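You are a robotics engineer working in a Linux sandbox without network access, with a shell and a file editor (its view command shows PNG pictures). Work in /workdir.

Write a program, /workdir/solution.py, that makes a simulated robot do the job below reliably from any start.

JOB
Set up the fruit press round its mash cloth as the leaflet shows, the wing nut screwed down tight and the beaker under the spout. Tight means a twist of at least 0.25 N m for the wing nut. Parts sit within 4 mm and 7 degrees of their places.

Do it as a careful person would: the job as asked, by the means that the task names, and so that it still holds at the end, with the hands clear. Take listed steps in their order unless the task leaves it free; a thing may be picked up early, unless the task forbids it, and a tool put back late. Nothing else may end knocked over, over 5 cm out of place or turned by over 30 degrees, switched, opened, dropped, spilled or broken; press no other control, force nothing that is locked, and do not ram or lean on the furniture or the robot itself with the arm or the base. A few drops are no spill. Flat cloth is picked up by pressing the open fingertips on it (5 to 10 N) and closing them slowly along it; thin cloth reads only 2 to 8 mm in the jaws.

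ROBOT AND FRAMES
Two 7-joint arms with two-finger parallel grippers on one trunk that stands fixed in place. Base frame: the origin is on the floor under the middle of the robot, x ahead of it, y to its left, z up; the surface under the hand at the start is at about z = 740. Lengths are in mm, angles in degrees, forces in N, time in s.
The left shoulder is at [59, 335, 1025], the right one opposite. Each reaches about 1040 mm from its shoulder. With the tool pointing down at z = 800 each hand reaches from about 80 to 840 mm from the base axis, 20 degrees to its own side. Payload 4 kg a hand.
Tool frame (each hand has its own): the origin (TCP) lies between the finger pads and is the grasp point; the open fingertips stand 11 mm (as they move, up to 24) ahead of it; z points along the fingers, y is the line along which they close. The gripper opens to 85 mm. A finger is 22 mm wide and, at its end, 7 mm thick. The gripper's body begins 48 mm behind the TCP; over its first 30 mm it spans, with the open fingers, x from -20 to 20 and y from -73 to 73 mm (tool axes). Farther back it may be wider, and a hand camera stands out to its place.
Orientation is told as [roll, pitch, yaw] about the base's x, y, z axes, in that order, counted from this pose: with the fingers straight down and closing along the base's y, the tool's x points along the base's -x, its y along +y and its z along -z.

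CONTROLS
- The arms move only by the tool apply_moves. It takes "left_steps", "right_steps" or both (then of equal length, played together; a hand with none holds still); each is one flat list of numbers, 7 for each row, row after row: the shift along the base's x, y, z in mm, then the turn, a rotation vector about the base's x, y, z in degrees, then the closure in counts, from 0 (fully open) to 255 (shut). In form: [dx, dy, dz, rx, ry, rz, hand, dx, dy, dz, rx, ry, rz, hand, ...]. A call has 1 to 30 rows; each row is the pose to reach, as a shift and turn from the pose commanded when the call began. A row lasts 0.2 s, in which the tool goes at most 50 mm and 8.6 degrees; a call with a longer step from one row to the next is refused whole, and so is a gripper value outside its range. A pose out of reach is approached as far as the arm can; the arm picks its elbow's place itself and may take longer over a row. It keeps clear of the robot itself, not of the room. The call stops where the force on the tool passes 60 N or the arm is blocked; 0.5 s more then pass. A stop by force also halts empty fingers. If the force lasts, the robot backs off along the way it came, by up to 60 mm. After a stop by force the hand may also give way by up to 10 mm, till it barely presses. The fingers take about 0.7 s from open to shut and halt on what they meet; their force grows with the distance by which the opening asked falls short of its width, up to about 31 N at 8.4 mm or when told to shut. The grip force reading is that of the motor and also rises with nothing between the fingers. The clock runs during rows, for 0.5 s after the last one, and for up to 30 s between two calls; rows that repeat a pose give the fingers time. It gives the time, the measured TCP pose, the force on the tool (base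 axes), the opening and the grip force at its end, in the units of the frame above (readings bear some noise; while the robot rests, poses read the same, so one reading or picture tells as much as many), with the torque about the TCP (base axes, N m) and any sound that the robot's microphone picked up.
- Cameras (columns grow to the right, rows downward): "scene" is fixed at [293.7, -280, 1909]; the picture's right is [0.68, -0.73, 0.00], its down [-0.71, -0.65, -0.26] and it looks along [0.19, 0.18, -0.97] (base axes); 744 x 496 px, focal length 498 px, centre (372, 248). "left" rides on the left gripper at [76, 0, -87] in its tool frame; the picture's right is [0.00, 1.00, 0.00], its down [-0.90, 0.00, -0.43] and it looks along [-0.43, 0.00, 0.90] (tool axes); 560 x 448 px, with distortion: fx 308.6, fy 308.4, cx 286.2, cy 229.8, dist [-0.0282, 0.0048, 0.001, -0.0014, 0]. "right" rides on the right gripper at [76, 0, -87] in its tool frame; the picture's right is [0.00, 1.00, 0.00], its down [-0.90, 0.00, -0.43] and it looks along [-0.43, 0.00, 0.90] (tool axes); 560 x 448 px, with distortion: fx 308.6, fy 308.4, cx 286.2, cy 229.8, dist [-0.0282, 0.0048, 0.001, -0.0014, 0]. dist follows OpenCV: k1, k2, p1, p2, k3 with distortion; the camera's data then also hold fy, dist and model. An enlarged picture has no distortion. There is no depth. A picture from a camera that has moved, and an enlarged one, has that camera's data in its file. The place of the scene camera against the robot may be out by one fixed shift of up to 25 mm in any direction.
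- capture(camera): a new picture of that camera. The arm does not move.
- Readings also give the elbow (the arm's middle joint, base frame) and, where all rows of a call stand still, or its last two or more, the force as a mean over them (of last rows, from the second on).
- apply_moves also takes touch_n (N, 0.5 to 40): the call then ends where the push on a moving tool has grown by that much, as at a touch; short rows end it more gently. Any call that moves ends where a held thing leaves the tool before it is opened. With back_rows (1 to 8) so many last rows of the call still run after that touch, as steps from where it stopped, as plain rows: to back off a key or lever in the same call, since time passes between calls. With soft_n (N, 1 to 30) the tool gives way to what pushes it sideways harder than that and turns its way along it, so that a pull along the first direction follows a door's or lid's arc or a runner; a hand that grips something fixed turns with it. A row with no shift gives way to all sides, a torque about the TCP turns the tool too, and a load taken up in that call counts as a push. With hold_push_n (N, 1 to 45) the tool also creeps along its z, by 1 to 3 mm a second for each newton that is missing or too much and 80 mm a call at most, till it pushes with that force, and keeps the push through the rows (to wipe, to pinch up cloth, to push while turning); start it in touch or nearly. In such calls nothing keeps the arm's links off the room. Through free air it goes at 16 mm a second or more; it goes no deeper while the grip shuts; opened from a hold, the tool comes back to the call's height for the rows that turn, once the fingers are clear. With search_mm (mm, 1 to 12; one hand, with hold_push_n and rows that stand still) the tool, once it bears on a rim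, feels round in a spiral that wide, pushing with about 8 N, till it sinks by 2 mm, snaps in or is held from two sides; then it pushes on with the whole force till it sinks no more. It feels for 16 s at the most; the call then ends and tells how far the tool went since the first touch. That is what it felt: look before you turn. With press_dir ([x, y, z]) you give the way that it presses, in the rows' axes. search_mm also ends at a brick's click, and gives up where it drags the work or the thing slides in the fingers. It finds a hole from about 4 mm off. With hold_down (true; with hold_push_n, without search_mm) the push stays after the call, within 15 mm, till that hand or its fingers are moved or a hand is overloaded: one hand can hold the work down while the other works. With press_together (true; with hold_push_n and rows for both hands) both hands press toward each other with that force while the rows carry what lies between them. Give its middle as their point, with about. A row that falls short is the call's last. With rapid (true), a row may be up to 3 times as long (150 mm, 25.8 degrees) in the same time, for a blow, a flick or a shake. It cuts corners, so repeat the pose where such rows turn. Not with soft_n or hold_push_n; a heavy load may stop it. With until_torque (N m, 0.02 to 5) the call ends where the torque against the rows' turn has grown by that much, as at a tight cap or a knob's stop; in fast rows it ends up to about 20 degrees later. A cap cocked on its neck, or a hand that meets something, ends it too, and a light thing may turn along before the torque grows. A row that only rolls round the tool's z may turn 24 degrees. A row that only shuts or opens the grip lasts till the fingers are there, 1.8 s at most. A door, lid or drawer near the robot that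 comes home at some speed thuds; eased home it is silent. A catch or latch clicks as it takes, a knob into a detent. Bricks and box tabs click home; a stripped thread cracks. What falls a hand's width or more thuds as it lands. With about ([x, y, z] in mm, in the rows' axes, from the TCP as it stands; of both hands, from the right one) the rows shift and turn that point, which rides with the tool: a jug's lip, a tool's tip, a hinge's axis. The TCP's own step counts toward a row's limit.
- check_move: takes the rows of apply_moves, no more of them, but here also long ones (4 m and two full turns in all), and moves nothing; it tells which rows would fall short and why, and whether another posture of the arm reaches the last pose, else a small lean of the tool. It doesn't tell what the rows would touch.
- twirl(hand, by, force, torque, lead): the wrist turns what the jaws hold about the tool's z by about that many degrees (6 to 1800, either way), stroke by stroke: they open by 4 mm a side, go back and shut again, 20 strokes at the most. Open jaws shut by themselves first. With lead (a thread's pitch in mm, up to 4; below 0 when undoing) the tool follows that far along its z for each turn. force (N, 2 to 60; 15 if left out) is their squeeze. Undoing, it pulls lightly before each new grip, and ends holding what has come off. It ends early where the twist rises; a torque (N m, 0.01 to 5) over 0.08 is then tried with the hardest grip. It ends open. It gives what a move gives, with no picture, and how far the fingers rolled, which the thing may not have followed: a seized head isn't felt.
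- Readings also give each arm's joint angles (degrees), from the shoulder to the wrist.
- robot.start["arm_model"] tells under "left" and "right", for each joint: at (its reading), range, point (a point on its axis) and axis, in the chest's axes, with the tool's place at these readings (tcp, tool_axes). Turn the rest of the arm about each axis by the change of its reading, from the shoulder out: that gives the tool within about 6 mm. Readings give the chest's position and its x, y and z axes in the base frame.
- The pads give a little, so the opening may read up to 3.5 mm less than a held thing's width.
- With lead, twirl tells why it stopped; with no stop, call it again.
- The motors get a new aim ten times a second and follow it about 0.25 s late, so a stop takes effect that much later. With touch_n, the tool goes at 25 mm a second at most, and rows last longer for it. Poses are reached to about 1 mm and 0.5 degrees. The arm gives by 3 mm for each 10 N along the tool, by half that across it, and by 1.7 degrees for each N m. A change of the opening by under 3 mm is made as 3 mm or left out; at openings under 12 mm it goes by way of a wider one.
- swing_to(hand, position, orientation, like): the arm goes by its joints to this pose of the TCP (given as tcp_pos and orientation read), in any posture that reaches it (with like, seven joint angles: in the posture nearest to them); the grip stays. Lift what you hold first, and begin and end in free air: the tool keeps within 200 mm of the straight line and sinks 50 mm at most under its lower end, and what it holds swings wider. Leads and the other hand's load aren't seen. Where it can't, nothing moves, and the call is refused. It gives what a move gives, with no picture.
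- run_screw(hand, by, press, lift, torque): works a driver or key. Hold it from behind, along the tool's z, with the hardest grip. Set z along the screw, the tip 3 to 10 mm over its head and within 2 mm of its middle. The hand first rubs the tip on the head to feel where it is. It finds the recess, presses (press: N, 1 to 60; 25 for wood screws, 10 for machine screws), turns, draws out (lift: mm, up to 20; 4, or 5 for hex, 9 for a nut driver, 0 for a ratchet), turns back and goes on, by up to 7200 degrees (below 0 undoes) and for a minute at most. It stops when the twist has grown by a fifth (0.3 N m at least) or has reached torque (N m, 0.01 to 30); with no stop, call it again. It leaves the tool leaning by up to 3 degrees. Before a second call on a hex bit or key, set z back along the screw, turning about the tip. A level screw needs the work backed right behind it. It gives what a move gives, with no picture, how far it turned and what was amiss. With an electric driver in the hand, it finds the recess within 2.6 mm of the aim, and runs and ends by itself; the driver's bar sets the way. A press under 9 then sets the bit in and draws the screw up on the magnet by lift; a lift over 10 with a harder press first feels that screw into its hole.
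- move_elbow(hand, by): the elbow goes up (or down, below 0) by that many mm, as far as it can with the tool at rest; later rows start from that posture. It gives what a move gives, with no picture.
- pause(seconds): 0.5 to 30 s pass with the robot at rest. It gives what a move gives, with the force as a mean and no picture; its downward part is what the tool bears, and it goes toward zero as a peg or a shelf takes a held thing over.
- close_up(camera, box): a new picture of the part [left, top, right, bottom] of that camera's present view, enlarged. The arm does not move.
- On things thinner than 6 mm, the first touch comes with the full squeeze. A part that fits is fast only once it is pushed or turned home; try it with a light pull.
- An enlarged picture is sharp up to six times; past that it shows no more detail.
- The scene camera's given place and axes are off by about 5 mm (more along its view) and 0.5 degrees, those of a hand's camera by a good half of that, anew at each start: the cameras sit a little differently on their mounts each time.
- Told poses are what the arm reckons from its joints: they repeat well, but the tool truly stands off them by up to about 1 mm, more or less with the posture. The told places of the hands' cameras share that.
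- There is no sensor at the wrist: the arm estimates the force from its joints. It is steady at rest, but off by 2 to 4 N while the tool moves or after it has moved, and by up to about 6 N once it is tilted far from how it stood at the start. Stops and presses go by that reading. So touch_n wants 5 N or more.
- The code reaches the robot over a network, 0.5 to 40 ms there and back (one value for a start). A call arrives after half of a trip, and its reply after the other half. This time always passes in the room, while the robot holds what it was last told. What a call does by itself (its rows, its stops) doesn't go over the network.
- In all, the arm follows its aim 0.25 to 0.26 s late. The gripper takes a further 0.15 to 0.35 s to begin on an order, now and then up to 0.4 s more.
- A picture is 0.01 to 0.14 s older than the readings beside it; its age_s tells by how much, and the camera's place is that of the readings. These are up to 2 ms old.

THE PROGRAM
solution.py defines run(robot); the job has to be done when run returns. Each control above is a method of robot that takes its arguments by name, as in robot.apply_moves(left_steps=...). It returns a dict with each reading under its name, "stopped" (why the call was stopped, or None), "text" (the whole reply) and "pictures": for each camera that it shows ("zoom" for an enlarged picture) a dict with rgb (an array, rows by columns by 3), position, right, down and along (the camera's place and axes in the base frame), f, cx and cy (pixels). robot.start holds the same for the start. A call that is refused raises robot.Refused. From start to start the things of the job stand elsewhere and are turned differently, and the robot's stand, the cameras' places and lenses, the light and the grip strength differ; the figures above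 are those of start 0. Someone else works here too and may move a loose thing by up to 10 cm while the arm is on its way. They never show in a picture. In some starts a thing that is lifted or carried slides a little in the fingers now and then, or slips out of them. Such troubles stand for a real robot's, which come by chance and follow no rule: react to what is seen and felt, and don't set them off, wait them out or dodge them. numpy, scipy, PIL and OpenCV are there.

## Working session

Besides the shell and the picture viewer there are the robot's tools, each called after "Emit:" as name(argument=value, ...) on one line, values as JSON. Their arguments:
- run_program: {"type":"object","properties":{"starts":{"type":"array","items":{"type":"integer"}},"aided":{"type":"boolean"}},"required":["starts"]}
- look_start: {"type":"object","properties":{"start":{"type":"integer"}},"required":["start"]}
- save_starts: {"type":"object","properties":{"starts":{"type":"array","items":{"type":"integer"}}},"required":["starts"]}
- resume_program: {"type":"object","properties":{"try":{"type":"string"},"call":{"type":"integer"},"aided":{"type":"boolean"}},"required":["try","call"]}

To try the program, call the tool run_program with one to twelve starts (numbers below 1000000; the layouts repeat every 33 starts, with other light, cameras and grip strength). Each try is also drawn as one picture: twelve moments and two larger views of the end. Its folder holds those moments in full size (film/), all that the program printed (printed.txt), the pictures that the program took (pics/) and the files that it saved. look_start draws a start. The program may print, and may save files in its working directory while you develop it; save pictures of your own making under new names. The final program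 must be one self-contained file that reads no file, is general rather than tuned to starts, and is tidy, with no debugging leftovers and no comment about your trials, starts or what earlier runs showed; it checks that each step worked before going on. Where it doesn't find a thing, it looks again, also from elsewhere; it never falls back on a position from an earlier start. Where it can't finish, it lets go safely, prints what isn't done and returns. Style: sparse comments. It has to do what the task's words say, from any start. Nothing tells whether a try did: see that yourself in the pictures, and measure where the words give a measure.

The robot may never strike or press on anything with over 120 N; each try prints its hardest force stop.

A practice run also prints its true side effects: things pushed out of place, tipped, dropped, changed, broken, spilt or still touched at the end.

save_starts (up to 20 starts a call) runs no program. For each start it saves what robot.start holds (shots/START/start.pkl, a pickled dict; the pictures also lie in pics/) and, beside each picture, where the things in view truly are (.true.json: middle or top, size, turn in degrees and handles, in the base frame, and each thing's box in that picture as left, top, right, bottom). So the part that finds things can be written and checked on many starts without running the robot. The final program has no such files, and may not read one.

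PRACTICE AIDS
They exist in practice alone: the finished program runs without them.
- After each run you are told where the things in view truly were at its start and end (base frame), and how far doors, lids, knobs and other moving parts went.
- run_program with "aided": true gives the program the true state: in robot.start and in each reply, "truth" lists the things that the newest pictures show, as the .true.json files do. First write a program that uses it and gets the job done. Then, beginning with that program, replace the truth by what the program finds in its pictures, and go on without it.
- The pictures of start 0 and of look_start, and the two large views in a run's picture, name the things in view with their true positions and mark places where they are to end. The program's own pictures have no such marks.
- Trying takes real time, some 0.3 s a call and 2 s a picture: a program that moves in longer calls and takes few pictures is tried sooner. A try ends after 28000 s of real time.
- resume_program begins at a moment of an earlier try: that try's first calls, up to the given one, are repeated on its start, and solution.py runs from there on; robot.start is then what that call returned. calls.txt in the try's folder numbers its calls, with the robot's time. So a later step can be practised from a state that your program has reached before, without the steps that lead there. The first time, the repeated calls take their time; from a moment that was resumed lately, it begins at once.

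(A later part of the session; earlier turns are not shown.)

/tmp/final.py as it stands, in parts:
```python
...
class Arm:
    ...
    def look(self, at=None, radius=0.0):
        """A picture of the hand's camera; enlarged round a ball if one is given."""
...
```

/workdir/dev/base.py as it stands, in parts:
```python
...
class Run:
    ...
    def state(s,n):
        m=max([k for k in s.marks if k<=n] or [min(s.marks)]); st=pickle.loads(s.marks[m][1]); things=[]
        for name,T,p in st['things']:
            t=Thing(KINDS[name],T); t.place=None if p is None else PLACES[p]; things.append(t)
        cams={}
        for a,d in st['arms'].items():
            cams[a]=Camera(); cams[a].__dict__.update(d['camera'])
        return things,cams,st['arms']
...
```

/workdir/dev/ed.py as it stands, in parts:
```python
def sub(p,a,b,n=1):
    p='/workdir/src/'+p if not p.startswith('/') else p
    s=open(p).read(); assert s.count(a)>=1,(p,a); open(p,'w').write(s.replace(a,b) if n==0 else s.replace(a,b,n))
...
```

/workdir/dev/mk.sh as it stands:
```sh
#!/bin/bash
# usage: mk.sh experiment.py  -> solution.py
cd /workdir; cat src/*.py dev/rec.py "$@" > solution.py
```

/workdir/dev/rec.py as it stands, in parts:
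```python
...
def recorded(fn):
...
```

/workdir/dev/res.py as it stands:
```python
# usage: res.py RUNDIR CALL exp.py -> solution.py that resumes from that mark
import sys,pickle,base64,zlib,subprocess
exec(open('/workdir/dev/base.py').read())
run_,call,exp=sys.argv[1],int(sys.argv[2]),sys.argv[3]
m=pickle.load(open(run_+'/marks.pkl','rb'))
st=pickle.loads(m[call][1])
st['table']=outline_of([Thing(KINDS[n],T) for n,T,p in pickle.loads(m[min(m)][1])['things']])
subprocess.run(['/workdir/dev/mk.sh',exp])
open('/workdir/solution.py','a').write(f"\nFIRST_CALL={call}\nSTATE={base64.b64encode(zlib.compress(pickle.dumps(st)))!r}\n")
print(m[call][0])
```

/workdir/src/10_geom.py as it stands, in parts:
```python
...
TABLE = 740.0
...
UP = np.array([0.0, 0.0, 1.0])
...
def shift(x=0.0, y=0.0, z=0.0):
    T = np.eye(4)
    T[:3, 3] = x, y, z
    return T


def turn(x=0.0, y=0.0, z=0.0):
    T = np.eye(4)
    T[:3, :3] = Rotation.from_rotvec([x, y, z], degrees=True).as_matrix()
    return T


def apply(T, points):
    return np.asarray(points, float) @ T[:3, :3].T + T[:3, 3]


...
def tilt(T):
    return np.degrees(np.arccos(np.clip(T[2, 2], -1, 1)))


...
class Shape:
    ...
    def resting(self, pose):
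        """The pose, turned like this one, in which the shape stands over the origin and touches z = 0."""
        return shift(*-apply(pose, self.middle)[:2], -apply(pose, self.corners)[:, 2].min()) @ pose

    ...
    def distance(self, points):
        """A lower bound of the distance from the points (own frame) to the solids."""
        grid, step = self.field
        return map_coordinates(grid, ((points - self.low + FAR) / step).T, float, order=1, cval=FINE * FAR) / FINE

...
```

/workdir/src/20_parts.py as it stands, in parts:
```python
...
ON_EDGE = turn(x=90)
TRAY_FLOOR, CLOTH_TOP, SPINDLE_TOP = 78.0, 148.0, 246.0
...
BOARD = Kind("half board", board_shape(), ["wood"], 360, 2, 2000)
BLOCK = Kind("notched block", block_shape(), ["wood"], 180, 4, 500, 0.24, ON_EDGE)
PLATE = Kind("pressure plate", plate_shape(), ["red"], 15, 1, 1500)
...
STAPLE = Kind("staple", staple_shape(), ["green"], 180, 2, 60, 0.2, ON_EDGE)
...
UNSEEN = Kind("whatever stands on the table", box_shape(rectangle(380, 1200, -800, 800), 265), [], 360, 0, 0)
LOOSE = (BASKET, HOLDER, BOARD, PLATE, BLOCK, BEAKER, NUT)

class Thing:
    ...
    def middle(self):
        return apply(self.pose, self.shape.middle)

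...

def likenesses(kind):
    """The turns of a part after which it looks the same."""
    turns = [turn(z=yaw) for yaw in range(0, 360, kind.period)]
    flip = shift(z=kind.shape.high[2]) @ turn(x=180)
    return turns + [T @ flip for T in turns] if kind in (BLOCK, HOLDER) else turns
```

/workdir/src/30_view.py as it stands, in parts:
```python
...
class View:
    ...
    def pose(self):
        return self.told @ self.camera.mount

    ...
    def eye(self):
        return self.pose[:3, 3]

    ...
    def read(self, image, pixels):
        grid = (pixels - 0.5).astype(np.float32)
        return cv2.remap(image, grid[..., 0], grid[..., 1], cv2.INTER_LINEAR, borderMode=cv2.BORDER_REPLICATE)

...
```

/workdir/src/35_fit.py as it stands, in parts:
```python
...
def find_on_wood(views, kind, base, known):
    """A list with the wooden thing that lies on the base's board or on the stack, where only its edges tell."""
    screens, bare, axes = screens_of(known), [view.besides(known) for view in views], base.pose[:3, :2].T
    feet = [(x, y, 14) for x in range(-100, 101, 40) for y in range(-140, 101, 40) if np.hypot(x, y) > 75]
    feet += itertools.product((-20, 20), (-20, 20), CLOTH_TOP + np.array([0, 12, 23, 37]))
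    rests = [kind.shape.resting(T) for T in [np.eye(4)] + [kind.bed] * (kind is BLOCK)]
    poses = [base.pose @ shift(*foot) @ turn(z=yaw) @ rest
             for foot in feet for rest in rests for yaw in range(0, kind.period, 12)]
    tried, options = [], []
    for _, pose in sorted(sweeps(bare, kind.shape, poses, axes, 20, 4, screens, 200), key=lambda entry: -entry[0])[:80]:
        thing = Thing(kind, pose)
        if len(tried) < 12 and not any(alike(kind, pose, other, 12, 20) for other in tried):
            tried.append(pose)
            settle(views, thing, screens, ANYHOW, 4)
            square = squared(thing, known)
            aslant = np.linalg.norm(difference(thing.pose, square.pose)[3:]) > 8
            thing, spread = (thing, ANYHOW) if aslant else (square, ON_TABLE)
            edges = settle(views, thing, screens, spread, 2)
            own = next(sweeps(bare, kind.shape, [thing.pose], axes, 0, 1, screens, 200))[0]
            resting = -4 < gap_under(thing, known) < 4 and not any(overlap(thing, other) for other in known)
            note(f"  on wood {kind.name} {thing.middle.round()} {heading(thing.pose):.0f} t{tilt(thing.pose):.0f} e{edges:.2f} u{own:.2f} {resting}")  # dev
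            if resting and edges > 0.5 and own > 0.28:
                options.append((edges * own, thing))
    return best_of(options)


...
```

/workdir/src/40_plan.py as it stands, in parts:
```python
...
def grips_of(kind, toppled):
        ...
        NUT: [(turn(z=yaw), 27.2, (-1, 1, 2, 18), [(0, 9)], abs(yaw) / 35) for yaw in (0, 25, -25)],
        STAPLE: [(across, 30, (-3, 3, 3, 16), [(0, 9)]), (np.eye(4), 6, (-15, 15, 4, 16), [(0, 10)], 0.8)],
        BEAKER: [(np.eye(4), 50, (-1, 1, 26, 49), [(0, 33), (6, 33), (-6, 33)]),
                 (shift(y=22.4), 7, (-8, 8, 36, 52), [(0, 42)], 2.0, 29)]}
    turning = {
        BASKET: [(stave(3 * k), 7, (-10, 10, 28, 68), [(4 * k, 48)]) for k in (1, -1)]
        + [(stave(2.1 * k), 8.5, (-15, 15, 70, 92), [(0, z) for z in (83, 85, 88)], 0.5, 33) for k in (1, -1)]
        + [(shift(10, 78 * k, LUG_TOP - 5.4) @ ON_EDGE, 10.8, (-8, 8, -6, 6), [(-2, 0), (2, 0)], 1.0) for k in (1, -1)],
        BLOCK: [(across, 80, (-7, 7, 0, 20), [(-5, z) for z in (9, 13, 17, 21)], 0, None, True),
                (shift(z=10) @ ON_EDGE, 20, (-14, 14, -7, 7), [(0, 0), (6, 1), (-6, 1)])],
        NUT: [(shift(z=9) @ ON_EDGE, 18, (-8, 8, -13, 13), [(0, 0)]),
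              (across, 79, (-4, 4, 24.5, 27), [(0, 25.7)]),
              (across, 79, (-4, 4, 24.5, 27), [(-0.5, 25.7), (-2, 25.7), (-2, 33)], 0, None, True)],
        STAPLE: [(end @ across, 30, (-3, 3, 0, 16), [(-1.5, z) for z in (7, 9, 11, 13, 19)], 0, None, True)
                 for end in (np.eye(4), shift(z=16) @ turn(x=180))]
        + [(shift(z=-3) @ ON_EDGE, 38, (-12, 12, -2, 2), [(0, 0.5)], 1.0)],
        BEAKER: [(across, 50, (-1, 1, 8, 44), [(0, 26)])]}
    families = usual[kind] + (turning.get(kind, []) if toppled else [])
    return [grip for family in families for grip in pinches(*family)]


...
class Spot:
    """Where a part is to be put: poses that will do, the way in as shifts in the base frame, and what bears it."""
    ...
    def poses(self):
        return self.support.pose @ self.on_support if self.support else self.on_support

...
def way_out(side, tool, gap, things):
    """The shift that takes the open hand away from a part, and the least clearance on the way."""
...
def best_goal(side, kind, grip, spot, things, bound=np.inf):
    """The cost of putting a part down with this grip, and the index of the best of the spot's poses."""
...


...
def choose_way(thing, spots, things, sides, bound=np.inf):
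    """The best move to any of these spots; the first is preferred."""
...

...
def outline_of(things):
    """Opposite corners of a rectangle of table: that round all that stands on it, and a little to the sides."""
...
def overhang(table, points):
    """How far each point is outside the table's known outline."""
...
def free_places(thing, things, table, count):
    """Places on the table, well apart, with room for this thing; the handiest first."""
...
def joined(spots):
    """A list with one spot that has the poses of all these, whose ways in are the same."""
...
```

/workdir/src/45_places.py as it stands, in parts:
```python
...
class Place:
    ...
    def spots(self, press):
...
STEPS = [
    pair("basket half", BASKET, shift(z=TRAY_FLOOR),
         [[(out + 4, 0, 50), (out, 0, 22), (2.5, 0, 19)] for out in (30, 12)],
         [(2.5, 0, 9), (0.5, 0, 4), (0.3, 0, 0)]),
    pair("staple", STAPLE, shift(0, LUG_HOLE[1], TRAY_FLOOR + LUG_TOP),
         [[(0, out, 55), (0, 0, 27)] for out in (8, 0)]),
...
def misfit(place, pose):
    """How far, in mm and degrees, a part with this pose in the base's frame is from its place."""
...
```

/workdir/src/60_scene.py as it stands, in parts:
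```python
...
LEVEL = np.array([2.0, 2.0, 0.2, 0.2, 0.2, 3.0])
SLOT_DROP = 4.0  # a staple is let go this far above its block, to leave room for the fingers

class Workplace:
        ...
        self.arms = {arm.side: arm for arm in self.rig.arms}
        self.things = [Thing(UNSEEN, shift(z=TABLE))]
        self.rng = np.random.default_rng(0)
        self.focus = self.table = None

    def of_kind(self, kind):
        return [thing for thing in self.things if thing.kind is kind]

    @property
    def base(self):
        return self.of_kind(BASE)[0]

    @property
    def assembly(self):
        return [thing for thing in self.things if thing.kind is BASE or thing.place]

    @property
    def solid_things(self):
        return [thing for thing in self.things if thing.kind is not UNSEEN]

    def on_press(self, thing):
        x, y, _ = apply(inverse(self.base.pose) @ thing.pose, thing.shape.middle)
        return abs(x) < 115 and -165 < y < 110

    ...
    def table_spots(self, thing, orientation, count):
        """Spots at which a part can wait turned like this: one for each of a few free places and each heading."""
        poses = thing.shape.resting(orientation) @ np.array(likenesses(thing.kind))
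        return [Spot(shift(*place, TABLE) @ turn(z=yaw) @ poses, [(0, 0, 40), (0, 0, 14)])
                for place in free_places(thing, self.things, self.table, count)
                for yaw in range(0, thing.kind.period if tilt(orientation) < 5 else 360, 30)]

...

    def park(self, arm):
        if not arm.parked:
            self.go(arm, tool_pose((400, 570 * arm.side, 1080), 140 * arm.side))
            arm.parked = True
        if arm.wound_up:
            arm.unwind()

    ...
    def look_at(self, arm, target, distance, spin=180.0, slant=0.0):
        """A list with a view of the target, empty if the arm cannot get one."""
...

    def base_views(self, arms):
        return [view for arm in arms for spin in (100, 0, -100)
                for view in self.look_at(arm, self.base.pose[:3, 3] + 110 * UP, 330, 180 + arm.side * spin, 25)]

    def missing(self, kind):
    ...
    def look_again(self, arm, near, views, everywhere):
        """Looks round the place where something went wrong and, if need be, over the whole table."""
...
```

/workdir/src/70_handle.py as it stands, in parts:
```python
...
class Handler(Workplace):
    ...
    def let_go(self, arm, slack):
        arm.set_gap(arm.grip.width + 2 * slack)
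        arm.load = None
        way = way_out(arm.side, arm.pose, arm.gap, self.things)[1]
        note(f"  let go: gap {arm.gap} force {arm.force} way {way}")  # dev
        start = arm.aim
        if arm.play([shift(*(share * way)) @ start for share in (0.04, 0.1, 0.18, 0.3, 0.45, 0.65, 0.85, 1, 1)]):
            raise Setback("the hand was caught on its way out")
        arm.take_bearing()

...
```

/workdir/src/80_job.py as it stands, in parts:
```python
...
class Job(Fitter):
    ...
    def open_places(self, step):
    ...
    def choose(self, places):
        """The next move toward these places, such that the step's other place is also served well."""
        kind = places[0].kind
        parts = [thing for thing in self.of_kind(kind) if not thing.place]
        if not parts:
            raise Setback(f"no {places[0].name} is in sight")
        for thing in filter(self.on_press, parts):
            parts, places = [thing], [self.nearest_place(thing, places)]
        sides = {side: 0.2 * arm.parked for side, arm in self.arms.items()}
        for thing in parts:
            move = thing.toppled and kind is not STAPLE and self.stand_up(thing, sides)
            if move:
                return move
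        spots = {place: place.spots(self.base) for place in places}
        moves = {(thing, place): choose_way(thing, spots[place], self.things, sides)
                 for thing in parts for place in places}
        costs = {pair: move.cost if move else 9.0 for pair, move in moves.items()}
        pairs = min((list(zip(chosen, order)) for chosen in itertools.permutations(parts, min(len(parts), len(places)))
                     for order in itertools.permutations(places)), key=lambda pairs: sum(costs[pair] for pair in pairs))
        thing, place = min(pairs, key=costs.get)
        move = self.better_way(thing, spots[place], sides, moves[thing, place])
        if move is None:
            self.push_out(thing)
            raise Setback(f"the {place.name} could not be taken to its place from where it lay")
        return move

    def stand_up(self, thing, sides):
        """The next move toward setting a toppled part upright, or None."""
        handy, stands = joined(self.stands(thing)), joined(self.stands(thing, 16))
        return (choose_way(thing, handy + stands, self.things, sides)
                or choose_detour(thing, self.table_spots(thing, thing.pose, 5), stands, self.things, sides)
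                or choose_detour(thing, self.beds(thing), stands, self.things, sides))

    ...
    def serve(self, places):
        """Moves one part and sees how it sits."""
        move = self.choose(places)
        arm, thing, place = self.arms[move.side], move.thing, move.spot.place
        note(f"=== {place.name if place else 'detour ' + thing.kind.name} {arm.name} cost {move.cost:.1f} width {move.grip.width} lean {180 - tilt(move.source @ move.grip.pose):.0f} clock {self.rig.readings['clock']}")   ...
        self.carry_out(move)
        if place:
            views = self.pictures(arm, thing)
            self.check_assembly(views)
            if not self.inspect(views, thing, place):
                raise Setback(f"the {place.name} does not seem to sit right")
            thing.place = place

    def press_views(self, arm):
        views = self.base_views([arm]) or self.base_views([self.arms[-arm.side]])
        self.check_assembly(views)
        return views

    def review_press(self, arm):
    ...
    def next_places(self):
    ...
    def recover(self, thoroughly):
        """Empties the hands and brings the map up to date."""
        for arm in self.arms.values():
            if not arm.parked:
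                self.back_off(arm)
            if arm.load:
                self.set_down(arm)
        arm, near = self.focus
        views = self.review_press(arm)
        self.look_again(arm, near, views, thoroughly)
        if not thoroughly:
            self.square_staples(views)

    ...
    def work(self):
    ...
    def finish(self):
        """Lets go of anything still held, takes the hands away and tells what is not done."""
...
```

View /tmp/a.png

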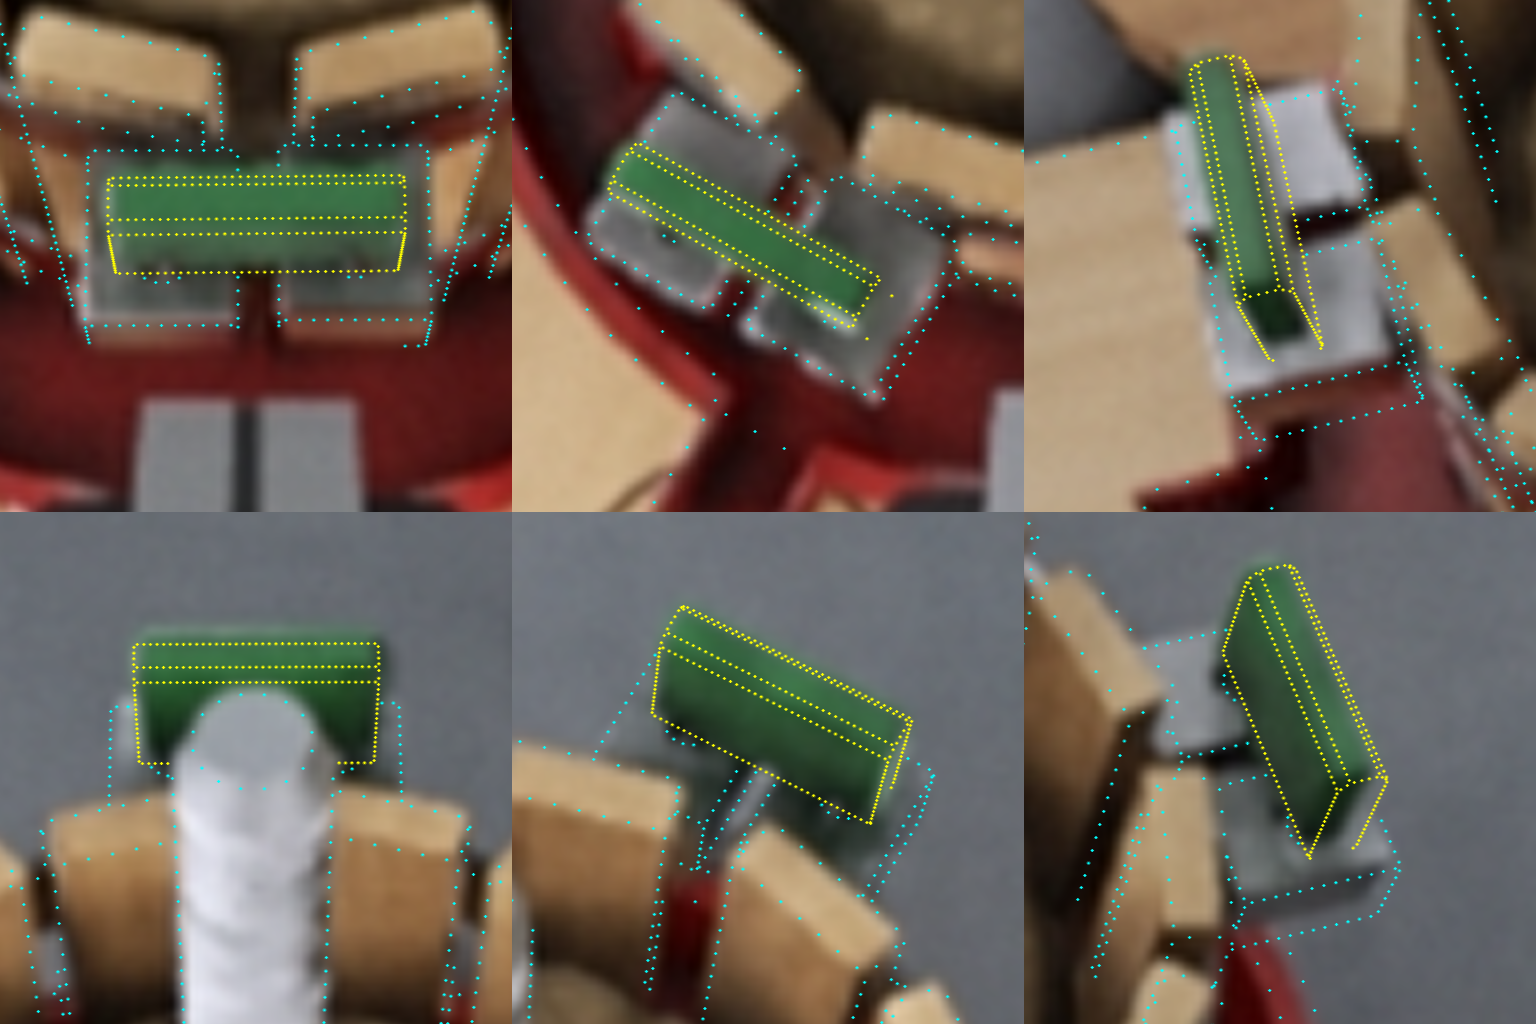

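```bash
cd /workdir; cat > /tmp/t5.py <<'EOF'
exec(open('/workdir/dev/base.py').read())
for run,m in (('047_start20',191),('047_start20',209),('047_start0',322),('047_start15',317),('047_start7',161),('045_start104',571)):
    R=Run(run)
    things,cams,arms=R.state(m); held=[a['load'] for a in arms.values()]; things=[t for k,t in enumerate(things) if k not in held]; base=things[0]
    for t in things:
        if t.kind is STAPLE:
            place=min(STEPS[1],key=lambda p:sum(misfit(p,inverse(base.pose)@t.pose)))
            mv=choose_way(t,place.spots(base),things,{1:0,-1:0})
            print(run,m,apply(inverse(base.pose),t.pose[:3,3]),t.toppled,mv and (round(mv.cost,2),mv.side,mv.grip.width,round(180-tilt(mv.source@mv.grip.pose))))
EOF
python /tmp/t5.py; cat src/25_hand.py
```

```text
047_start20 191 [  0.39 -76.12 162.  ] False (np.float64(0.53), 1, 30, 8)
047_start20 191 [  0.09  76.06 161.99] False (np.float64(0.71), 1, 30, 16)
047_start20 209 [  2.1  -75.64 166.31] False (np.float64(0.58), 1, 30, 7)
047_start20 209 [  1.1   74.75 164.95] False (np.float64(0.77), 1, 30, 16)
047_start0 322 [  0.59  76.95 162.01] False (np.float64(3.49), -1, 30, 24)
047_start0 322 [  0.17 -74.85 161.97] False (np.float64(0.35), -1, 30, 8)
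047_start15 317 [ -0.58  77.72 161.98] False (np.float64(1.72), 1, 30, 16)
047_start15 317 [ -0.55 -74.85 161.88] False (np.float64(0.43), 1, 30, 7)
047_start7 161 [ -0.92 -76.5  162.  ] False (np.float64(0.46), 1, 30, 8)
047_start7 161 [  0.01  76.66 161.99] False (np.float64(1.52), 1, 30, 16)
045_start104 571 [ -0.43 -75.16 162.03] False (np.float64(0.62), 1, 30, 8)
045_start104 571 [  0.02  77.04 162.  ] False (np.float64(6.12), -1, 30, 8)
# ---------------------------------------------------------------- the robot's own geometry

SHOULDER = np.array([60.0, 330.0, 1024.7])
OTHER_ARM = np.array([80.0, -345.0])  # where it rises when it is parked, as the left arm has it
UPPER_ARM, FOREARM, HAND_LENGTH = 421.0, 314.3, 309.5
LENS = np.array([76.0, 0.0, -87.0])
LENS_TILT = 25.5
OPEN = 85.2
SIDES = {"left": 1, "right": -1}


def fingertip(gap):
    """How far the fingertips stand ahead of the TCP at this opening."""
    return np.sqrt(57.0 ** 2 - (37.0 - (OPEN - gap) / 2) ** 2) - 32.4


def finger_outlines(gap):
    """Outlines in the tool's (y, z), with their half widths along x, of one finger's pieces."""
    y, z = gap / 2, fingertip(gap)
    swing = np.radians(45.0 * (OPEN - gap) / OPEN - 7)
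    knuckle = np.array([30.6 + 31.7 * np.cos(swing), -83.0 + 31.7 * np.sin(swing)])
    joint = np.array([y + 6.0, z - 44.0])
    return [(rectangle(y, y + 7, z - 37.5, z), 11.0),
            (rectangle(y + 7, y + 13.5, z - 42, z - 6.5), 8.5),
            (np.array([(y + 13.5, z - 39), (y + 13.5, z - 54), (y + 28, z - 54), (y + 28, z - 44.5)]), 13.5),
            (np.r_[arc(6.5, count=8, centre=(y + 25, z - 50)), arc(6.5, count=8, centre=knuckle)], 13.5),
            (np.r_[arc(6.0, count=8, centre=joint), arc(6.0, count=8, centre=(13, -77))], 15.5)]


@functools.lru_cache(maxsize=None)
def gripper_shape(gap):
    """The fingers as the hand's own camera sees them."""
    shape = Shape(1.5)
    for side in (0, 180):
        frame = turn(z=side) @ turn(z=90) @ turn(x=90)
        for outline, half in finger_outlines(gap):
            shape.prism(outline, -half, half, frame, "dark", edges="")
    shape.prism(rectangle(-20, 20, -38, 38), -100, -48, paint="dark", edges="")
    return shape.finish()


@functools.lru_cache(maxsize=None)
def gripper_balls(gap):
    """Balls (x, y, z, radius) in the tool's frame that stand for the hand, its camera and the wrist."""
    balls = []
    for outline, half in finger_outlines(gap):
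        ring = outline[ConvexHull(outline).vertices]
        for a, b in zip(ring, np.roll(ring, -1, 0)):
            for s in np.arange(0, 1, 1 / np.ceil(np.linalg.norm(b - a) / 8)):
                y, z = a + s * (b - a)
                balls += [(x, k * y, z, 0) for x in (-half, 0, half) for k in (1, -1)]
    for z, width, half in ((-54, 18, 13.5), (-66, 27, 13.5), (-78, 35, 13.5), (-92, 32, 10)):
        balls += [(x, y, z, 6) for x in (-half, half) for y in np.linspace(-width, width, 7)]
    balls += [(x, y, -108, 9) for x, y in arc(29, count=12)]
    balls += [(-44, y, z, 13) for y in (-7, 7) for z in (-93, -116)]
    balls += [(82, 0, -100, 22), (55, 0, -116, 9), (60, -22, -160, 28), (60, 22, -160, 28)]
    balls += [(0, 0, -z, 42) for z in range(140, 320, 28)]
    return np.array(balls, float)


def posture(side, poses):
    """Wrist distance, the last three joint angles and the elbow for these tool poses, elbow up."""
    mirror = np.array([1.0, side, 1.0])
    axes = poses[..., :3, :3] * mirror[:, None] * mirror
    wrist = poses[..., :3, 3] * mirror - HAND_LENGTH * axes[..., 2] - SHOULDER
    span = np.linalg.norm(wrist, axis=-1)
    out = unit(wrist)
    rise = unit(UP - out[..., 2:] * out)
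    cos = np.clip((UPPER_ARM ** 2 + span ** 2 - FOREARM ** 2) / (2 * UPPER_ARM * span), -1, 1)[..., None]
    elbow = UPPER_ARM * (cos * out + np.sqrt(1 - cos ** 2) * rise)
    fore, hinge = unit(wrist - elbow), np.cross(rise, out)
    local = np.stack([np.cross(hinge, fore), hinge, fore], -2) @ (axes * [-1, -1, 1])
    roll = np.degrees(np.arctan2(local[..., 1, 2], local[..., 0, 2]))
    bend = np.degrees(np.arccos(np.clip(local[..., 2, 2], -1, 1)))
    spin = np.degrees(np.arctan2(local[..., 2, 1], -local[..., 2, 0]))
    return span, roll, bend, spin, (elbow + SHOULDER) * mirror


def strain(side, poses, in_passing=False):
    """Zero for a pose that comes easily to the arm, one at the edge of what it should be asked."""
    span, roll, bend, spin, _ = posture(side, poses)
    wrist = poses[..., :2, 3] - HAND_LENGTH * poses[..., :2, 2]
    apart = np.linalg.norm(wrist * [1, side] - OTHER_ARM, axis=-1)
    terms = [np.interp(span, (660, 718, 726, 729, 800), (0, 0.9, 1, 1.12, 3)), (310 - span) / 40,
             (bend - 100) / 12, (35 - bend) / 20, (np.abs(roll) - 70) / 35, (215 - apart) / 60]
    if in_passing:
        return np.maximum(np.max(terms, axis=0), 0) / 1.12
    return np.maximum(np.max(terms + [(np.abs(spin) - 140) / 27], axis=0), 0)


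def bearing(side, position):
    return np.degrees(np.arctan2(position[..., 1] - side * SHOULDER[1], position[..., 0] - SHOULDER[0]))


def to_course(side, pose, last_joint=None):
    """Position, spin and lean of a pose; the spin counts from the wrist's stop, so blends never cross it."""
    pointing = pose[:3, 2]
    lean = Rotation.from_rotvec(unit(np.cross(-UP, pointing)) * np.arccos(np.clip(-pointing[2], -1, 1)))
    yaw = heading(lean.inv().as_matrix() @ pose[:3, :3] @ DOWNWARD)
    rough = 180 - side * (posture(side, pose)[3] if last_joint is None else last_joint)
    spin = rough + wrap(yaw - bearing(side, pose[:3, 3]) - rough)
    return np.r_[pose[:3, 3], spin, (lean.as_rotvec(degrees=True) @ turn(z=yaw)[:3, :3])[:2]]


def from_course(side, courses):
    courses = np.atleast_2d(courses)
    yaw = courses[:, 3] + bearing(side, courses[:, :3])
    turns = (Rotation.from_rotvec(yaw[:, None] * UP, degrees=True)
             * Rotation.from_rotvec(np.c_[courses[:, 4:], np.zeros(len(courses))], degrees=True))
    poses = np.tile(np.eye(4), (len(courses), 1, 1))
    poses[:, :3, :3] = turns.as_matrix() @ DOWNWARD
    poses[:, :3, 3] = courses[:, :3]
    return poses


def tool_pose(position, yaw, pitch=0.0):
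    pose = shift(*position) @ turn(z=yaw) @ turn(y=pitch)
    pose[:3, :3] = pose[:3, :3] @ DOWNWARD
    return pose


def viewpoint(target, distance, yaw, elevation, above_centre=8.0):
    """The tool pose whose camera looks at the target from this distance, heading and elevation."""
    pose = tool_pose((0, 0, 0), yaw, LENS_TILT - 90 + elevation - above_centre)
    eye = target - distance * (turn(z=yaw) @ turn(y=elevation))[:3, 0]
    pose[:3, 3] = eye - pose[:3, :3] @ LENS
    return pose
```

```bash
cd /workdir; cat > /tmp/ed5.py <<'EOF'
exec(open('/workdir/dev/ed.py').read())
sub('80_job.py','''        for thing in filter(self.on_press, parts):
''','''        for thing in sorted(filter(self.on_press, parts), key=lambda thing: thing.middle[2])[-1:]:
''')
sub('60_scene.py','''    def base_views(self, arms):
        return [view for arm in arms for spin in (100, 0, -100)
                for view in self.look_at(arm, self.base.pose[:3, 3] + 110 * UP, 330, 180 + arm.side * spin, 25)]
''','''    def base_views(self, arms, details=()):
        """Views of the press from several sides, each followed by enlarged ones round these points."""
        views = []
        for arm, spin in itertools.product(arms, (100, 0, -100)):
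            for view in self.look_at(arm, self.base.pose[:3, 3] + 110 * UP, 330, 180 + arm.side * spin, 25):
                views += [view] + [arm.look(point, 32) for point in details]
        return views
''')
sub('80_job.py','''        views = self.base_views([arm]) or self.base_views([self.arms[-arm.side]])
''','''        locks = [(self.base.pose @ place.pose)[:3, 3] for step in STEPS for place in step if place.kind is STAPLE]
        views = self.base_views([arm], locks) or self.base_views([self.arms[-arm.side]], locks)
''')
sub('80_job.py','''        self.look_again(arm, near, views, thoroughly)
''','''        self.look_again(arm, near, [view for view in views if not view.enlarged], thoroughly)
''')
sub('35_fit.py','''    feet += itertools.product((-20, 20), (-20, 20), CLOTH_TOP + np.array([0, 12, 23, 37]))
''','''    feet += itertools.product((-20, 20), (-20, 20), CLOTH_TOP + np.array([0, 12, 37]))
    feet += itertools.product((-60, -20, 20, 60), (-60, -20, 20, 60), [CLOTH_TOP + 23])
''')
sub('40_plan.py','''        BLOCK: [(across, 80, (-7, 7, 0, 20), [(-5, z)''','''        BOARD: [(shift(27.7) @ across, 54.6, (-14, 14, 0, 11.8), [(x, 6) for x in (0, 7, -7)]),
                (shift(z=5.9) @ ON_EDGE, 11.8, (33, 54, -12, 12), [(42, 0)])]
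        + [(shift(0, y, 5.9) @ ON_EDGE, 11.8, (1, 15, -11, 11), [(7, 0)], 0.5) for y in (21, -21)],
        PLATE: [(np.eye(4), 74, (-8, 8, 0, 8), [(0, 4)]), (shift(z=4) @ ON_EDGE, 8, (18, 36, -10, 10), [(26, 0)])],
        BLOCK: [(across, 80, (-7, 7, 0, 20), [(-5, z)''')
sub('40_plan.py','turning.get(kind, [])','turning[kind]')
sub('20_parts.py','''LOOSE = (''','''FLAT = (BOARD, PLATE)
LOOSE = (''')
sub('20_parts.py','''

def likenesses(kind):''','''
    @property
    def aslant(self):
        """Whether it is a flat part that, let go like this, sinks over on to its foot."""
        return self.kind in FLAT and 25 < tilt(self.pose) < 70


def likenesses(kind):''')
sub('60_scene.py','''        return [Spot(shift(*place, TABLE) @ turn(z=yaw) @ poses, [(0, 0, 40), (0, 0, 14)])
''','''        return [Spot(shift(*place, TABLE) @ turn(z=yaw) @ poses, WAY_DOWN)
''')
sub('60_scene.py','''SLOT_DROP =''','''WAY_DOWN = [(0, 0, 40), (0, 0, 14)]
SLOT_DROP =''')
sub('60_scene.py','''    def park(self, arm):
''','''    def slants(self, thing):
        """Spots from which a flat part sinks over on to its foot, the gentlest first."""
        feet = [shift(*place, TABLE) @ turn(z=yaw)
                for place in free_places(thing, self.things, self.table, 6) for yaw in range(0, 360, 30)]
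        return [Spot([foot @ thing.shape.resting(turn(x=slope) @ turn(z=way))
                      for foot in feet for way in range(0, 360, 90)], WAY_DOWN) for slope in (35, 50, 65)]

    def park(self, arm):
''')
sub('80_job.py','''        handy, stands = joined(self.stands(thing)), joined(self.stands(thing, 16))
''','''        handy = joined(self.stands(thing))
        stands = self.slants(thing) if thing.kind in FLAT else joined(self.stands(thing, 16))
''')
sub('80_job.py','''            thing.place = place

''','''            thing.place = place
        elif thing.aslant:
            self.things.remove(thing)
            self.focus = arm, thing.middle
            self.look_again(arm, thing.middle, [], False)

''')
sub('70_handle.py','''        arm.load = None
        way = way_out(arm.side, arm.pose, arm.gap, self.things)[1]
''','''        thing, arm.load = arm.load, None
        way = -65 * arm.pose[:3, 2] if thing.aslant else way_out(arm.side, arm.pose, arm.gap, self.things)[1]
''')
EOF
python /tmp/ed5.py; cat dev/t_plan.py | head -40; cat > /tmp/t6.py <<'EOF'
exec(open('/workdir/dev/base.py').read())
import types
def fake(R,m):
    things,cams,arms=R.state(m); job=Job.__new__(Job); job.things=things; job.rng=np.random.default_rng(0)
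    job.table=outline_of(R.state(0)[0]); job.arms={s:types.SimpleNamespace(parked=False,side=s) for s in (1,-1)}
    return job
if __name__=='__main__':
  for run,m in (('047_start20',209),('047_start10',183),('047_start10',249),('047_start15',338),('047_start15',409)):
    R=Run(run); job=fake(R,m)
    t=[t for t in job.things if t.kind is BOARD and t.toppled][0]; t0=time.time()
    mv=job.stand_up(t,{1:0,-1:0})
    if mv:
        c,i=best_goal(mv.side,t.kind,mv.grip,mv.spot,[o for o in job.things if o is not t]); g=mv.spot.poses[i]
    print(run,m,t.middle,round(tilt(t.pose)),'%.0fs'%(time.time()-t0),mv and (round(mv.cost,2),mv.side,mv.grip.width,'lean',round(180-tilt(mv.source@mv.grip.pose)),round(180-tilt(g@mv.grip.pose)),'tilt',round(tilt(g)),g[:3,3]))
EOF
python /tmp/t6.py
```

```text
exec(open('/workdir/dev/base.py').read())
import types
class Fake:
    start={f'{s}_{k}':v for s in SIDES for k,v in (('tcp_pos',[400,0,1000]),('orientation',[0,0,0]))}
def leaf(k):
    return []
for k in map(int,sys.argv[1:]):
    job=Job(Fake()); job.things=[Thing(KK[n],T) for n,T in tposes(k)]; out=[]; t0=time.time()
    if not job.of_kind(HOLDER):
        a,b=job.of_kind(STAPLE); job.things.append(Thing(HOLDER,shift(*(a.pose[:2,3]+b.pose[:2,3])/2,TABLE)@turn(z=heading(a.pose))))
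    job.table=outline_of(job.things)
    while job.next_places() and len(out)<25:
        P=job.next_places()
        try: m=job.choose(P)
        except Setback as e:
            out.append(f'{P[0].name[:5]}:NONE'); c=[t for t in job.of_kind(P[0].kind) if not t.place]
            if not c: c=[Thing(P[0].kind,np.eye(4))]; job.things+=c
            c[0].place=P[0]; c[0].pose=job.base.pose@P[0].pose; continue
        t=m.thing; j=best_goal(m.side,t.kind,m.grip,m.spot,[x for x in job.things if x is not t])[1]
        t.pose=m.spot.poses[j]; t.place=m.spot.place; T=t.pose@m.grip.pose
        out.append(f"{t.place.name[:3] if t.place else 'VIA'}:{'L' if m.side>0 else 'R'}{m.cost:.1f}/{180-tilt(T):.0f}"+(f'w{m.grip.width}' if m.grip.width in(6,80) else ''))
    sp=job.choose_spanner()
    print(k,' '.join(out),f'span {sp.lean} {sp.cost:.1f} {time.time()-t0:.0f}s',flush=True)
047_start20 209 [515.3  164.1  752.87] 180 7s (np.float64(1.95), -1, 54.6, 'lean', 28, 28, 'tilt', 180, array([516.49, 282.48, 766.  ]))
047_start10 183 [443.4  224.54 756.17] 140 1s (np.float64(3.82), 1, 11.8, 'lean', 51, 27, 'tilt', 65, array([475.04, 194.93, 739.64]))Traceback (most recent call last):
  File "/tmp/t6.py", line 10, in <module>
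    t=[t for t in job.things if t.kind is BOARD and t.toppled][0]; t0=time.time()
      ~~~~~~~~~~~~~~~~~~~~~~~~~~~~~~~~~~~~~~~~~~~~~~~~~~~~~~~~^^^
IndexError: list index out of range
```

```bash
cd /workdir; sed -i 's/for slope in (35, 50, 65)/for slope in (35, 48, 60)/' src/60_scene.py; cat > dev/t_turn.py <<'EOF'
exec(open('/workdir/dev/base.py').read())
import types
def fake(R,m):
    things,cams,arms=R.state(m); job=Job.__new__(Job); job.things=things; job.rng=np.random.default_rng(0)
    job.table=outline_of(R.state(0)[0]); job.arms={s:types.SimpleNamespace(parked=False,side=s) for s in (1,-1)}
    return job
def chain(job,t):
    out=[]; t0=time.time()
    for k in range(4):
        mv=job.stand_up(t,{1:0,-1:0})
        if not mv: out.append(None); break
        c,i=best_goal(mv.side,t.kind,mv.grip,mv.spot,[o for o in job.things if o is not t]); g=mv.spot.poses[i]
        out.append('%.1f %s w%.0f lean %.0f>%.0f tilt %.0f'%(mv.cost,'LR'[mv.side<0],mv.grip.width,180-tilt(mv.source@mv.grip.pose),180-tilt(g@mv.grip.pose),tilt(g)))
        t.pose=g
        if t.aslant or not t.toppled: break
    return out,'%.0fs'%(time.time()-t0)
rng=np.random.default_rng(int(sys.argv[1]))
for run,m in (('047_start20',191),('047_start10',164),('047_start15',317),('047_start7',161))*3:
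    R=Run(run); job=fake(R,m); kind=(BOARD,PLATE)[int(sys.argv[1])%2]
    held=[a['load'] for a in R.state(m)[2].values()]; job.things=[t for k,t in enumerate(job.things) if k not in held]
    T=rng.choice([turn(y=180),turn(y=180),turn(y=140),turn(y=-149),turn(y=-90)] if kind is BOARD else [turn(y=180),turn(y=151)])
    while True:
        p=job.base.pose[:2,3]+rng.uniform(-300,300,2); t=Thing(kind,shift(*p,TABLE)@turn(z=rng.uniform(0,360))@kind.shape.resting(T))
        if overhang(job.table,p)<-20 and all(o.shape.distance(apply(inverse(o.pose)@t.pose,t.shape.points)).min()>3 for o in job.things): break
    job.things.append(t)
    print(run,kind.name,t.middle,round(tilt(t.pose)),*chain(job,t),flush=True)
EOF
export OMP_NUM_THREADS=1; (timeout 560 python dev/t_turn.py 0 > /tmp/w0.txt 2>&1 &) ; /usr/bin/time -f %MkB timeout 560 python dev/t_turn.py 1 > /tmp/w1.txt 2>&1; sleep 20; cat /tmp/w0.txt /tmp/w1.txt
```

```text
047_start20 half board [767.21 277.02 767.3 ] 90 ['1.0 L w12 lean 18>35 tilt 60'] 1s
047_start10 half board [672.69 -11.97 756.65] 149 [None] 2s
047_start15 half board [361.04 283.06 753.  ] 180 ['4.6 L w55 lean 52>68 tilt 60'] 0s
047_start7 half board [600.56 323.94 767.3 ] 90 ['1.2 L w12 lean 6>31 tilt 60'] 0s
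047_start20 half board [422.87 255.26 756.65] 149 ['4.6 L w12 lean 62>48 tilt 48'] 1s
047_start10 half board [354.7  227.13 756.65] 149 ['4.9 L w12 lean 66>54 tilt 48'] 1s
bash: line 199: /usr/bin/time: No such file or directory
```

```bash
cd /workdir; export OMP_NUM_THREADS=1; timeout 500 python dev/t_turn.py 1; cat /tmp/w0.txt | tail -6; cat > dev/e13.py <<'EOF'
def exp(robot):
    job=Job(robot); first=job.next_places()[0]; adv=job.advance
    step=[s for s in STEPS if first in s][0]; n=len(job.open_places(step))
    job.advance=lambda: len(job.open_places(step))>=n and adv()
    job.focus=next((a for a in job.rig.arms if not a.parked),job.rig.arms[0]), job.base.pose[:3,3]
    mark('recover')
    try: job.recover(False)
    except Setback as e: print(e)
    job.work(); job.finish()
run=recorded(exp)
EOF
python dev/res.py runs/047_start20 191 dev/e13.py
```

```text
047_start20 pressure plate [731.36  52.25 750.  ] 180 ['1.2 L w74 lean 4>4 tilt 180', '5.4 L w74 lean 68>52 tilt 60'] 20s
047_start10 pressure plate [ 708.05 -156.23  756.19] 151 ['3.6 L w74 lean 40>52 tilt 60'] 3s
047_start15 pressure plate [ 601.27 -109.31  756.19] 151 ['3.6 R w74 lean 25>68 tilt 60'] 3s
047_start7 pressure plate [739.68 255.79 750.  ] 180 ['5.5 L w74 lean 68>52 tilt 60'] 0s
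047_start20 pressure plate [796.02 255.29 756.19] 151 ['3.4 L w74 lean 25>68 tilt 60'] 1s
047_start10 pressure plate [666.94 163.2  756.19] 151 ['3.2 L w74 lean 23>68 tilt 60'] 1s
047_start15 pressure plate [743.   251.65 750.  ] 180 ['5.4 L w74 lean 68>52 tilt 60'] 1s
047_start7 pressure plate [769.66 341.23 750.  ] 180 ['5.4 L w74 lean 68>52 tilt 60'] 0s
047_start20 pressure plate [406.26 228.13 750.  ] 180 ['6.7 L w74 lean 68>52 tilt 60'] 1s
047_start10 pressure plate [463.25  97.03 756.19] 151 ['5.0 L w8 lean 63>37 tilt 60'] 3s
047_start15 pressure plate [403.31 -76.7  750.  ] 180 ['6.0 R w74 lean 68>52 tilt 60'] 1s
047_start7 pressure plate [717.5  293.59 750.  ] 180 ['5.4 L w74 lean 68>52 tilt 60'] 0s
047_start15 half board [736.86 324.91 756.65] 149 ['4.1 L w55 lean 31>31 tilt 149', '3.9 L w12 lean 61>35 tilt 60'] 21s
047_start7 half board [737.71 386.84 753.  ] 180 ['0.1 L w55 lean 12>12 tilt 180', '4.5 L w55 lean 60>60 tilt 60'] 12s
047_start20 half board [733.89  27.82 753.  ] 180 [None] 2s
047_start10 half board [706.46 -89.35 756.63] 140 ['3.8 R w12 lean 51>31 tilt 60'] 1s
047_start15 half board [448.66 352.19 756.65] 149 ['3.9 L w12 lean 61>37 tilt 60'] 1s
047_start7 half board [820.36  97.43 756.65] 149 [None] 1s
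recover
```

Emit:
resume_program(try="047_start20", call=191)

```text
start 20: the program ran to its end; ended at 591 s after 98 calls; force stops 0; side effects: none; picture: runs/048_start20/film.png
truly, at the start (base frame, mm): press base middle [553.0, 30.0, 863.0], turned -90.0 degrees; basket half middle [693.0, 241.0, 786.0], turned -90.0 degrees; locking staple middle [643.0, -195.0, 767.0], turned -89.0 degrees; basket half middle [637.0, 379.0, 786.0], turned -149.0 degrees; locking staple middle [644.0, -259.0, 767.0], turned -89.0 degrees; half board middle [493.0, 261.0, 753.0], turned 94.0 degrees; half board middle [437.0, 371.0, 753.0], turned -16.0 degrees; notched block middle [541.0, -224.0, 750.0], turned 172.0 degrees; notched block middle [389.0, -317.0, 750.0], turned 43.0 degrees; notched block middle [726.0, -154.0, 750.0], turned -52.0 degrees; notched block middle [421.0, -139.0, 750.0], turned -167.0 degrees; pressure plate middle [525.0, -461.0, 750.0], turned 31.0 degrees; juice beaker middle [568.0, -150.0, 766.0], turned -139.0 degrees; wing nut middle [419.0, -203.0, 755.0], turned 161.0 degrees; staple block middle [643.0, -227.0, 755.0], turned -89.0 degrees
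truly, at the end (base frame, mm): press base middle [553.0, 30.0, 863.0], turned -90.0 degrees; basket half middle [580.0, -3.0, 864.0], turned -90.0 degrees; locking staple middle [655.0, 31.0, 899.0], turned -90.0 degrees; basket half middle [579.0, 63.0, 864.0], turned 91.0 degrees; locking staple middle [503.0, 31.0, 899.0], turned -89.0 degrees; half board middle [515.0, 164.0, 753.0], turned -83.0 degrees; half board middle [580.0, 58.0, 901.0], turned 90.0 degrees; notched block middle [541.0, -224.0, 750.0], turned 172.0 degrees; notched block middle [389.0, -317.0, 750.0], turned 43.0 degrees; notched block middle [726.0, -154.0, 750.0], turned -52.0 degrees; notched block middle [421.0, -139.0, 750.0], turned -167.0 degrees; pressure plate middle [525.0, -461.0, 750.0], turned 31.0 degrees; juice beaker middle [568.0, -150.0, 766.0], turned -139.0 degrees; wing nut middle [419.0, -203.0, 755.0], turned 161.0 degrees
Not done: half board, lower block, lower block, upper block, upper block, pressure plate, wing nut, beaker, tightening the wing nut
MB 295 calls 289 real time 236 cpu 86
```

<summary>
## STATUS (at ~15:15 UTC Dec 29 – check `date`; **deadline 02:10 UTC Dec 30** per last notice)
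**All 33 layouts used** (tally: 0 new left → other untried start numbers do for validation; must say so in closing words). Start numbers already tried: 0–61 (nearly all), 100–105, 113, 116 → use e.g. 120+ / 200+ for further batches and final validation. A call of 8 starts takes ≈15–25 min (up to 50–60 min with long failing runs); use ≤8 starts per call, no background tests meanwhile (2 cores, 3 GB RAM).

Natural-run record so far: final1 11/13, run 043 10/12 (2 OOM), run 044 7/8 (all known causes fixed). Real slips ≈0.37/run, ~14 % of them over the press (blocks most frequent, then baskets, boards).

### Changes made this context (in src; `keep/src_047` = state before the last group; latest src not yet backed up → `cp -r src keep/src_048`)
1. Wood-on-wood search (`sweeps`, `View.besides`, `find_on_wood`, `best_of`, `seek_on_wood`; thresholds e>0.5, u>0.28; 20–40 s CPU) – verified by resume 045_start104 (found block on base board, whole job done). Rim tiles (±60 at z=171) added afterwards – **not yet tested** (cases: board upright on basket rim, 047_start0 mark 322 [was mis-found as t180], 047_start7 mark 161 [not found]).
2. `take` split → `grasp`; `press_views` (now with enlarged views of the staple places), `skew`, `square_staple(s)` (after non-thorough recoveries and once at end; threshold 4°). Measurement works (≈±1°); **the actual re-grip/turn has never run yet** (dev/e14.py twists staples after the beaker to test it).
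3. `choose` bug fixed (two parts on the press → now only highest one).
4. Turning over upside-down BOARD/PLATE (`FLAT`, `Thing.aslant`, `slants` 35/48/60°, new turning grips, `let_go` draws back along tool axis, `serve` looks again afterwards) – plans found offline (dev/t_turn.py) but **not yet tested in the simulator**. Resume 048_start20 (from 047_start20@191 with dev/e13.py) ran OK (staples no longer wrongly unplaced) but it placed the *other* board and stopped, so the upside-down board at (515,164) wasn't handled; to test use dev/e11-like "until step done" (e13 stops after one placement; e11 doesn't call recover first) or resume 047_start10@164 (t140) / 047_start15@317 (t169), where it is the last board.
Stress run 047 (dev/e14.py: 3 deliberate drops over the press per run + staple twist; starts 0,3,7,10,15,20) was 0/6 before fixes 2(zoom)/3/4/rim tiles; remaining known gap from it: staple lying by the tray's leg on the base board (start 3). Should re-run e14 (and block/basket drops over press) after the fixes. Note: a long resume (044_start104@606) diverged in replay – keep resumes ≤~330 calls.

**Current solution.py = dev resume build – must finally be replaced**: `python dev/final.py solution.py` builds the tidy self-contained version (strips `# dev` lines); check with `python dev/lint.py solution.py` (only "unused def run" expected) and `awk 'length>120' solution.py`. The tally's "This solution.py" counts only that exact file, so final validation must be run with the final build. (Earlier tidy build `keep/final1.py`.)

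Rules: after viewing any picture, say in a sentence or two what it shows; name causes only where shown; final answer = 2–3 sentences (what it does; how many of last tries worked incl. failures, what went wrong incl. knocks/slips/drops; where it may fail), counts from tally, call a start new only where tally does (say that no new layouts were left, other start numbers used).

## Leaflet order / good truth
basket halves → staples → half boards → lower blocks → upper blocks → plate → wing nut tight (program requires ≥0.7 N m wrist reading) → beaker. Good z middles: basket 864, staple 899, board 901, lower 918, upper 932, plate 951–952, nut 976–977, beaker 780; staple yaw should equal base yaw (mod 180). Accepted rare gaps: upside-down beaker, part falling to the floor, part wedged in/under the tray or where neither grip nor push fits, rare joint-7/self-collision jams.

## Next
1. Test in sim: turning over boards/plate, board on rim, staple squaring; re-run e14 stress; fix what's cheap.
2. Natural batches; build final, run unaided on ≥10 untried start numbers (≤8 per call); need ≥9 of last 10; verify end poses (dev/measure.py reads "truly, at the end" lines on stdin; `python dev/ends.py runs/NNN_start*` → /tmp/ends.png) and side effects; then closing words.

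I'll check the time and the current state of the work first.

```bash
cd /workdir && cp -r src keep/src_048 2>/dev/null; ls; ls runs | tail -20; wc -l src/*; cat dev/e13.py; cat dev/e14.py; cat dev/e11.py
```

```text
dev
keep
pics
runs
shots
solution.py
src
start0
043_start59
043_start60
043_start61
044_start100
044_start101
044_start102
044_start103
044_start104
044_start105
044_start113
044_start116
045_start104
046_start104
047_start0
047_start10
047_start15
047_start20
047_start3
047_start7
048_start20
   181 src/10_geom.py
   195 src/20_parts.py
   129 src/25_hand.py
   211 src/30_view.py
   422 src/35_fit.py
   406 src/40_plan.py
    52 src/45_places.py
   190 src/50_rig.py
   304 src/60_scene.py
   309 src/70_handle.py
    97 src/75_nut.py
   221 src/80_job.py
  2717 total
def exp(robot):
    job=Job(robot); first=job.next_places()[0]; adv=job.advance
    step=[s for s in STEPS if first in s][0]; n=len(job.open_places(step))
    job.advance=lambda: len(job.open_places(step))>=n and adv()
    job.focus=next((a for a in job.rig.arms if not a.parked),job.rig.arms[0]), job.base.pose[:3,3]
    mark('recover')
    try: job.recover(False)
    except Setback as e: print(e)
    job.work(); job.finish()
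run=recorded(exp)
MOST_SECONDS=2600; MOST_IN_A_ROW=4
class Tester(Job):
    offset=0; count=0
    def skew(self,pose): return super().skew(pose)-self.offset
    def twist(self):
        for s in self.of_kind(STAPLE):
            self.offset=self.dice.choice([-7,7]); note('TEST TWIST',self.offset)
            try: self.square_staple(s)
            finally: self.offset=0
            s.pose=self.base.pose@s.place.pose
    def serve(self,places):
        super().serve(places)
        if places[0].kind is BEAKER and not self.next_places() and not self.twisted: self.twisted=True; self.twist()
    def drop(self,arm):
        arm.set_gap(min(arm.grip.width+(12 if arm.load.kind is BASKET else 7),OPEN)); arm.set_gap(0)
        note(f"TEST DROP {arm.load.kind.name} at {(inverse(self.base.pose)@arm.pose@arm.hold)[:3,3]}")
        raise Setback('test drop')
    def put(self,arm,spot):
        n=sum(bool(t.place) for t in self.things)
        if spot.place and n in self.drops:
            self.drops.remove(n)
            index=self.goal_cost(arm,spot)[1]
            entry=shift(*spot.way_in[0])@spot.poses[index]
            lowest=apply(entry,arm.load.shape.corners)[:,2].min()
            pose=raised(entry,min(TABLE+SPINDLE_TOP+10-lowest,130)*(self.dice.uniform()<0.7))@inverse(arm.hold)
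            if strain(arm.side,pose)>0.95: pose=entry@inverse(arm.hold)
            route=plan_route(arm.side,arm.course,to_course(arm.side,pose),hand_balls(arm.gap,arm.load.shape,arm.hold),[t for t in self.things if t is not arm.load],self.base.pose[:2,3],self.rng)
            self.park(self.arms[-arm.side])
            rows=arm.paced(route,15)
            r=np.array([np.linalg.norm(apply(p@arm.hold,arm.load.shape.middle)[:2]-self.base.pose[:2,3]) for p in rows])
            want=self.dice.uniform(0,150); k=int(np.argmax(r<want)) if (r<want).any() else len(rows)
            arm.play(rows[:k+1]); self.drop(arm)
        return super().put(arm,spot)
def exp(robot):
    job=Tester(robot); job.dice=np.random.default_rng(int(abs(job.rig.arms[0].pose[0,3]*1000))+SALT); job.twisted=False
    job.drops=[int(job.dice.choice([4,5])),int(job.dice.choice([6,7,8,9])),int(job.dice.choice([2,3,6,7,8,9,10,11]))]
    if 'STATE' not in globals(): job.survey()
    job.work(); job.finish()
SALT=int(__import__('time').time())%1000
run=recorded(exp)
def exp(robot):
    job=Job(robot); first=job.next_places()[0]; adv=job.advance
    step=[s for s in STEPS if first in s][0]
    job.advance=lambda: bool(job.open_places(step)) and adv()
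    job.work(); job.finish()
run=recorded(exp)
```

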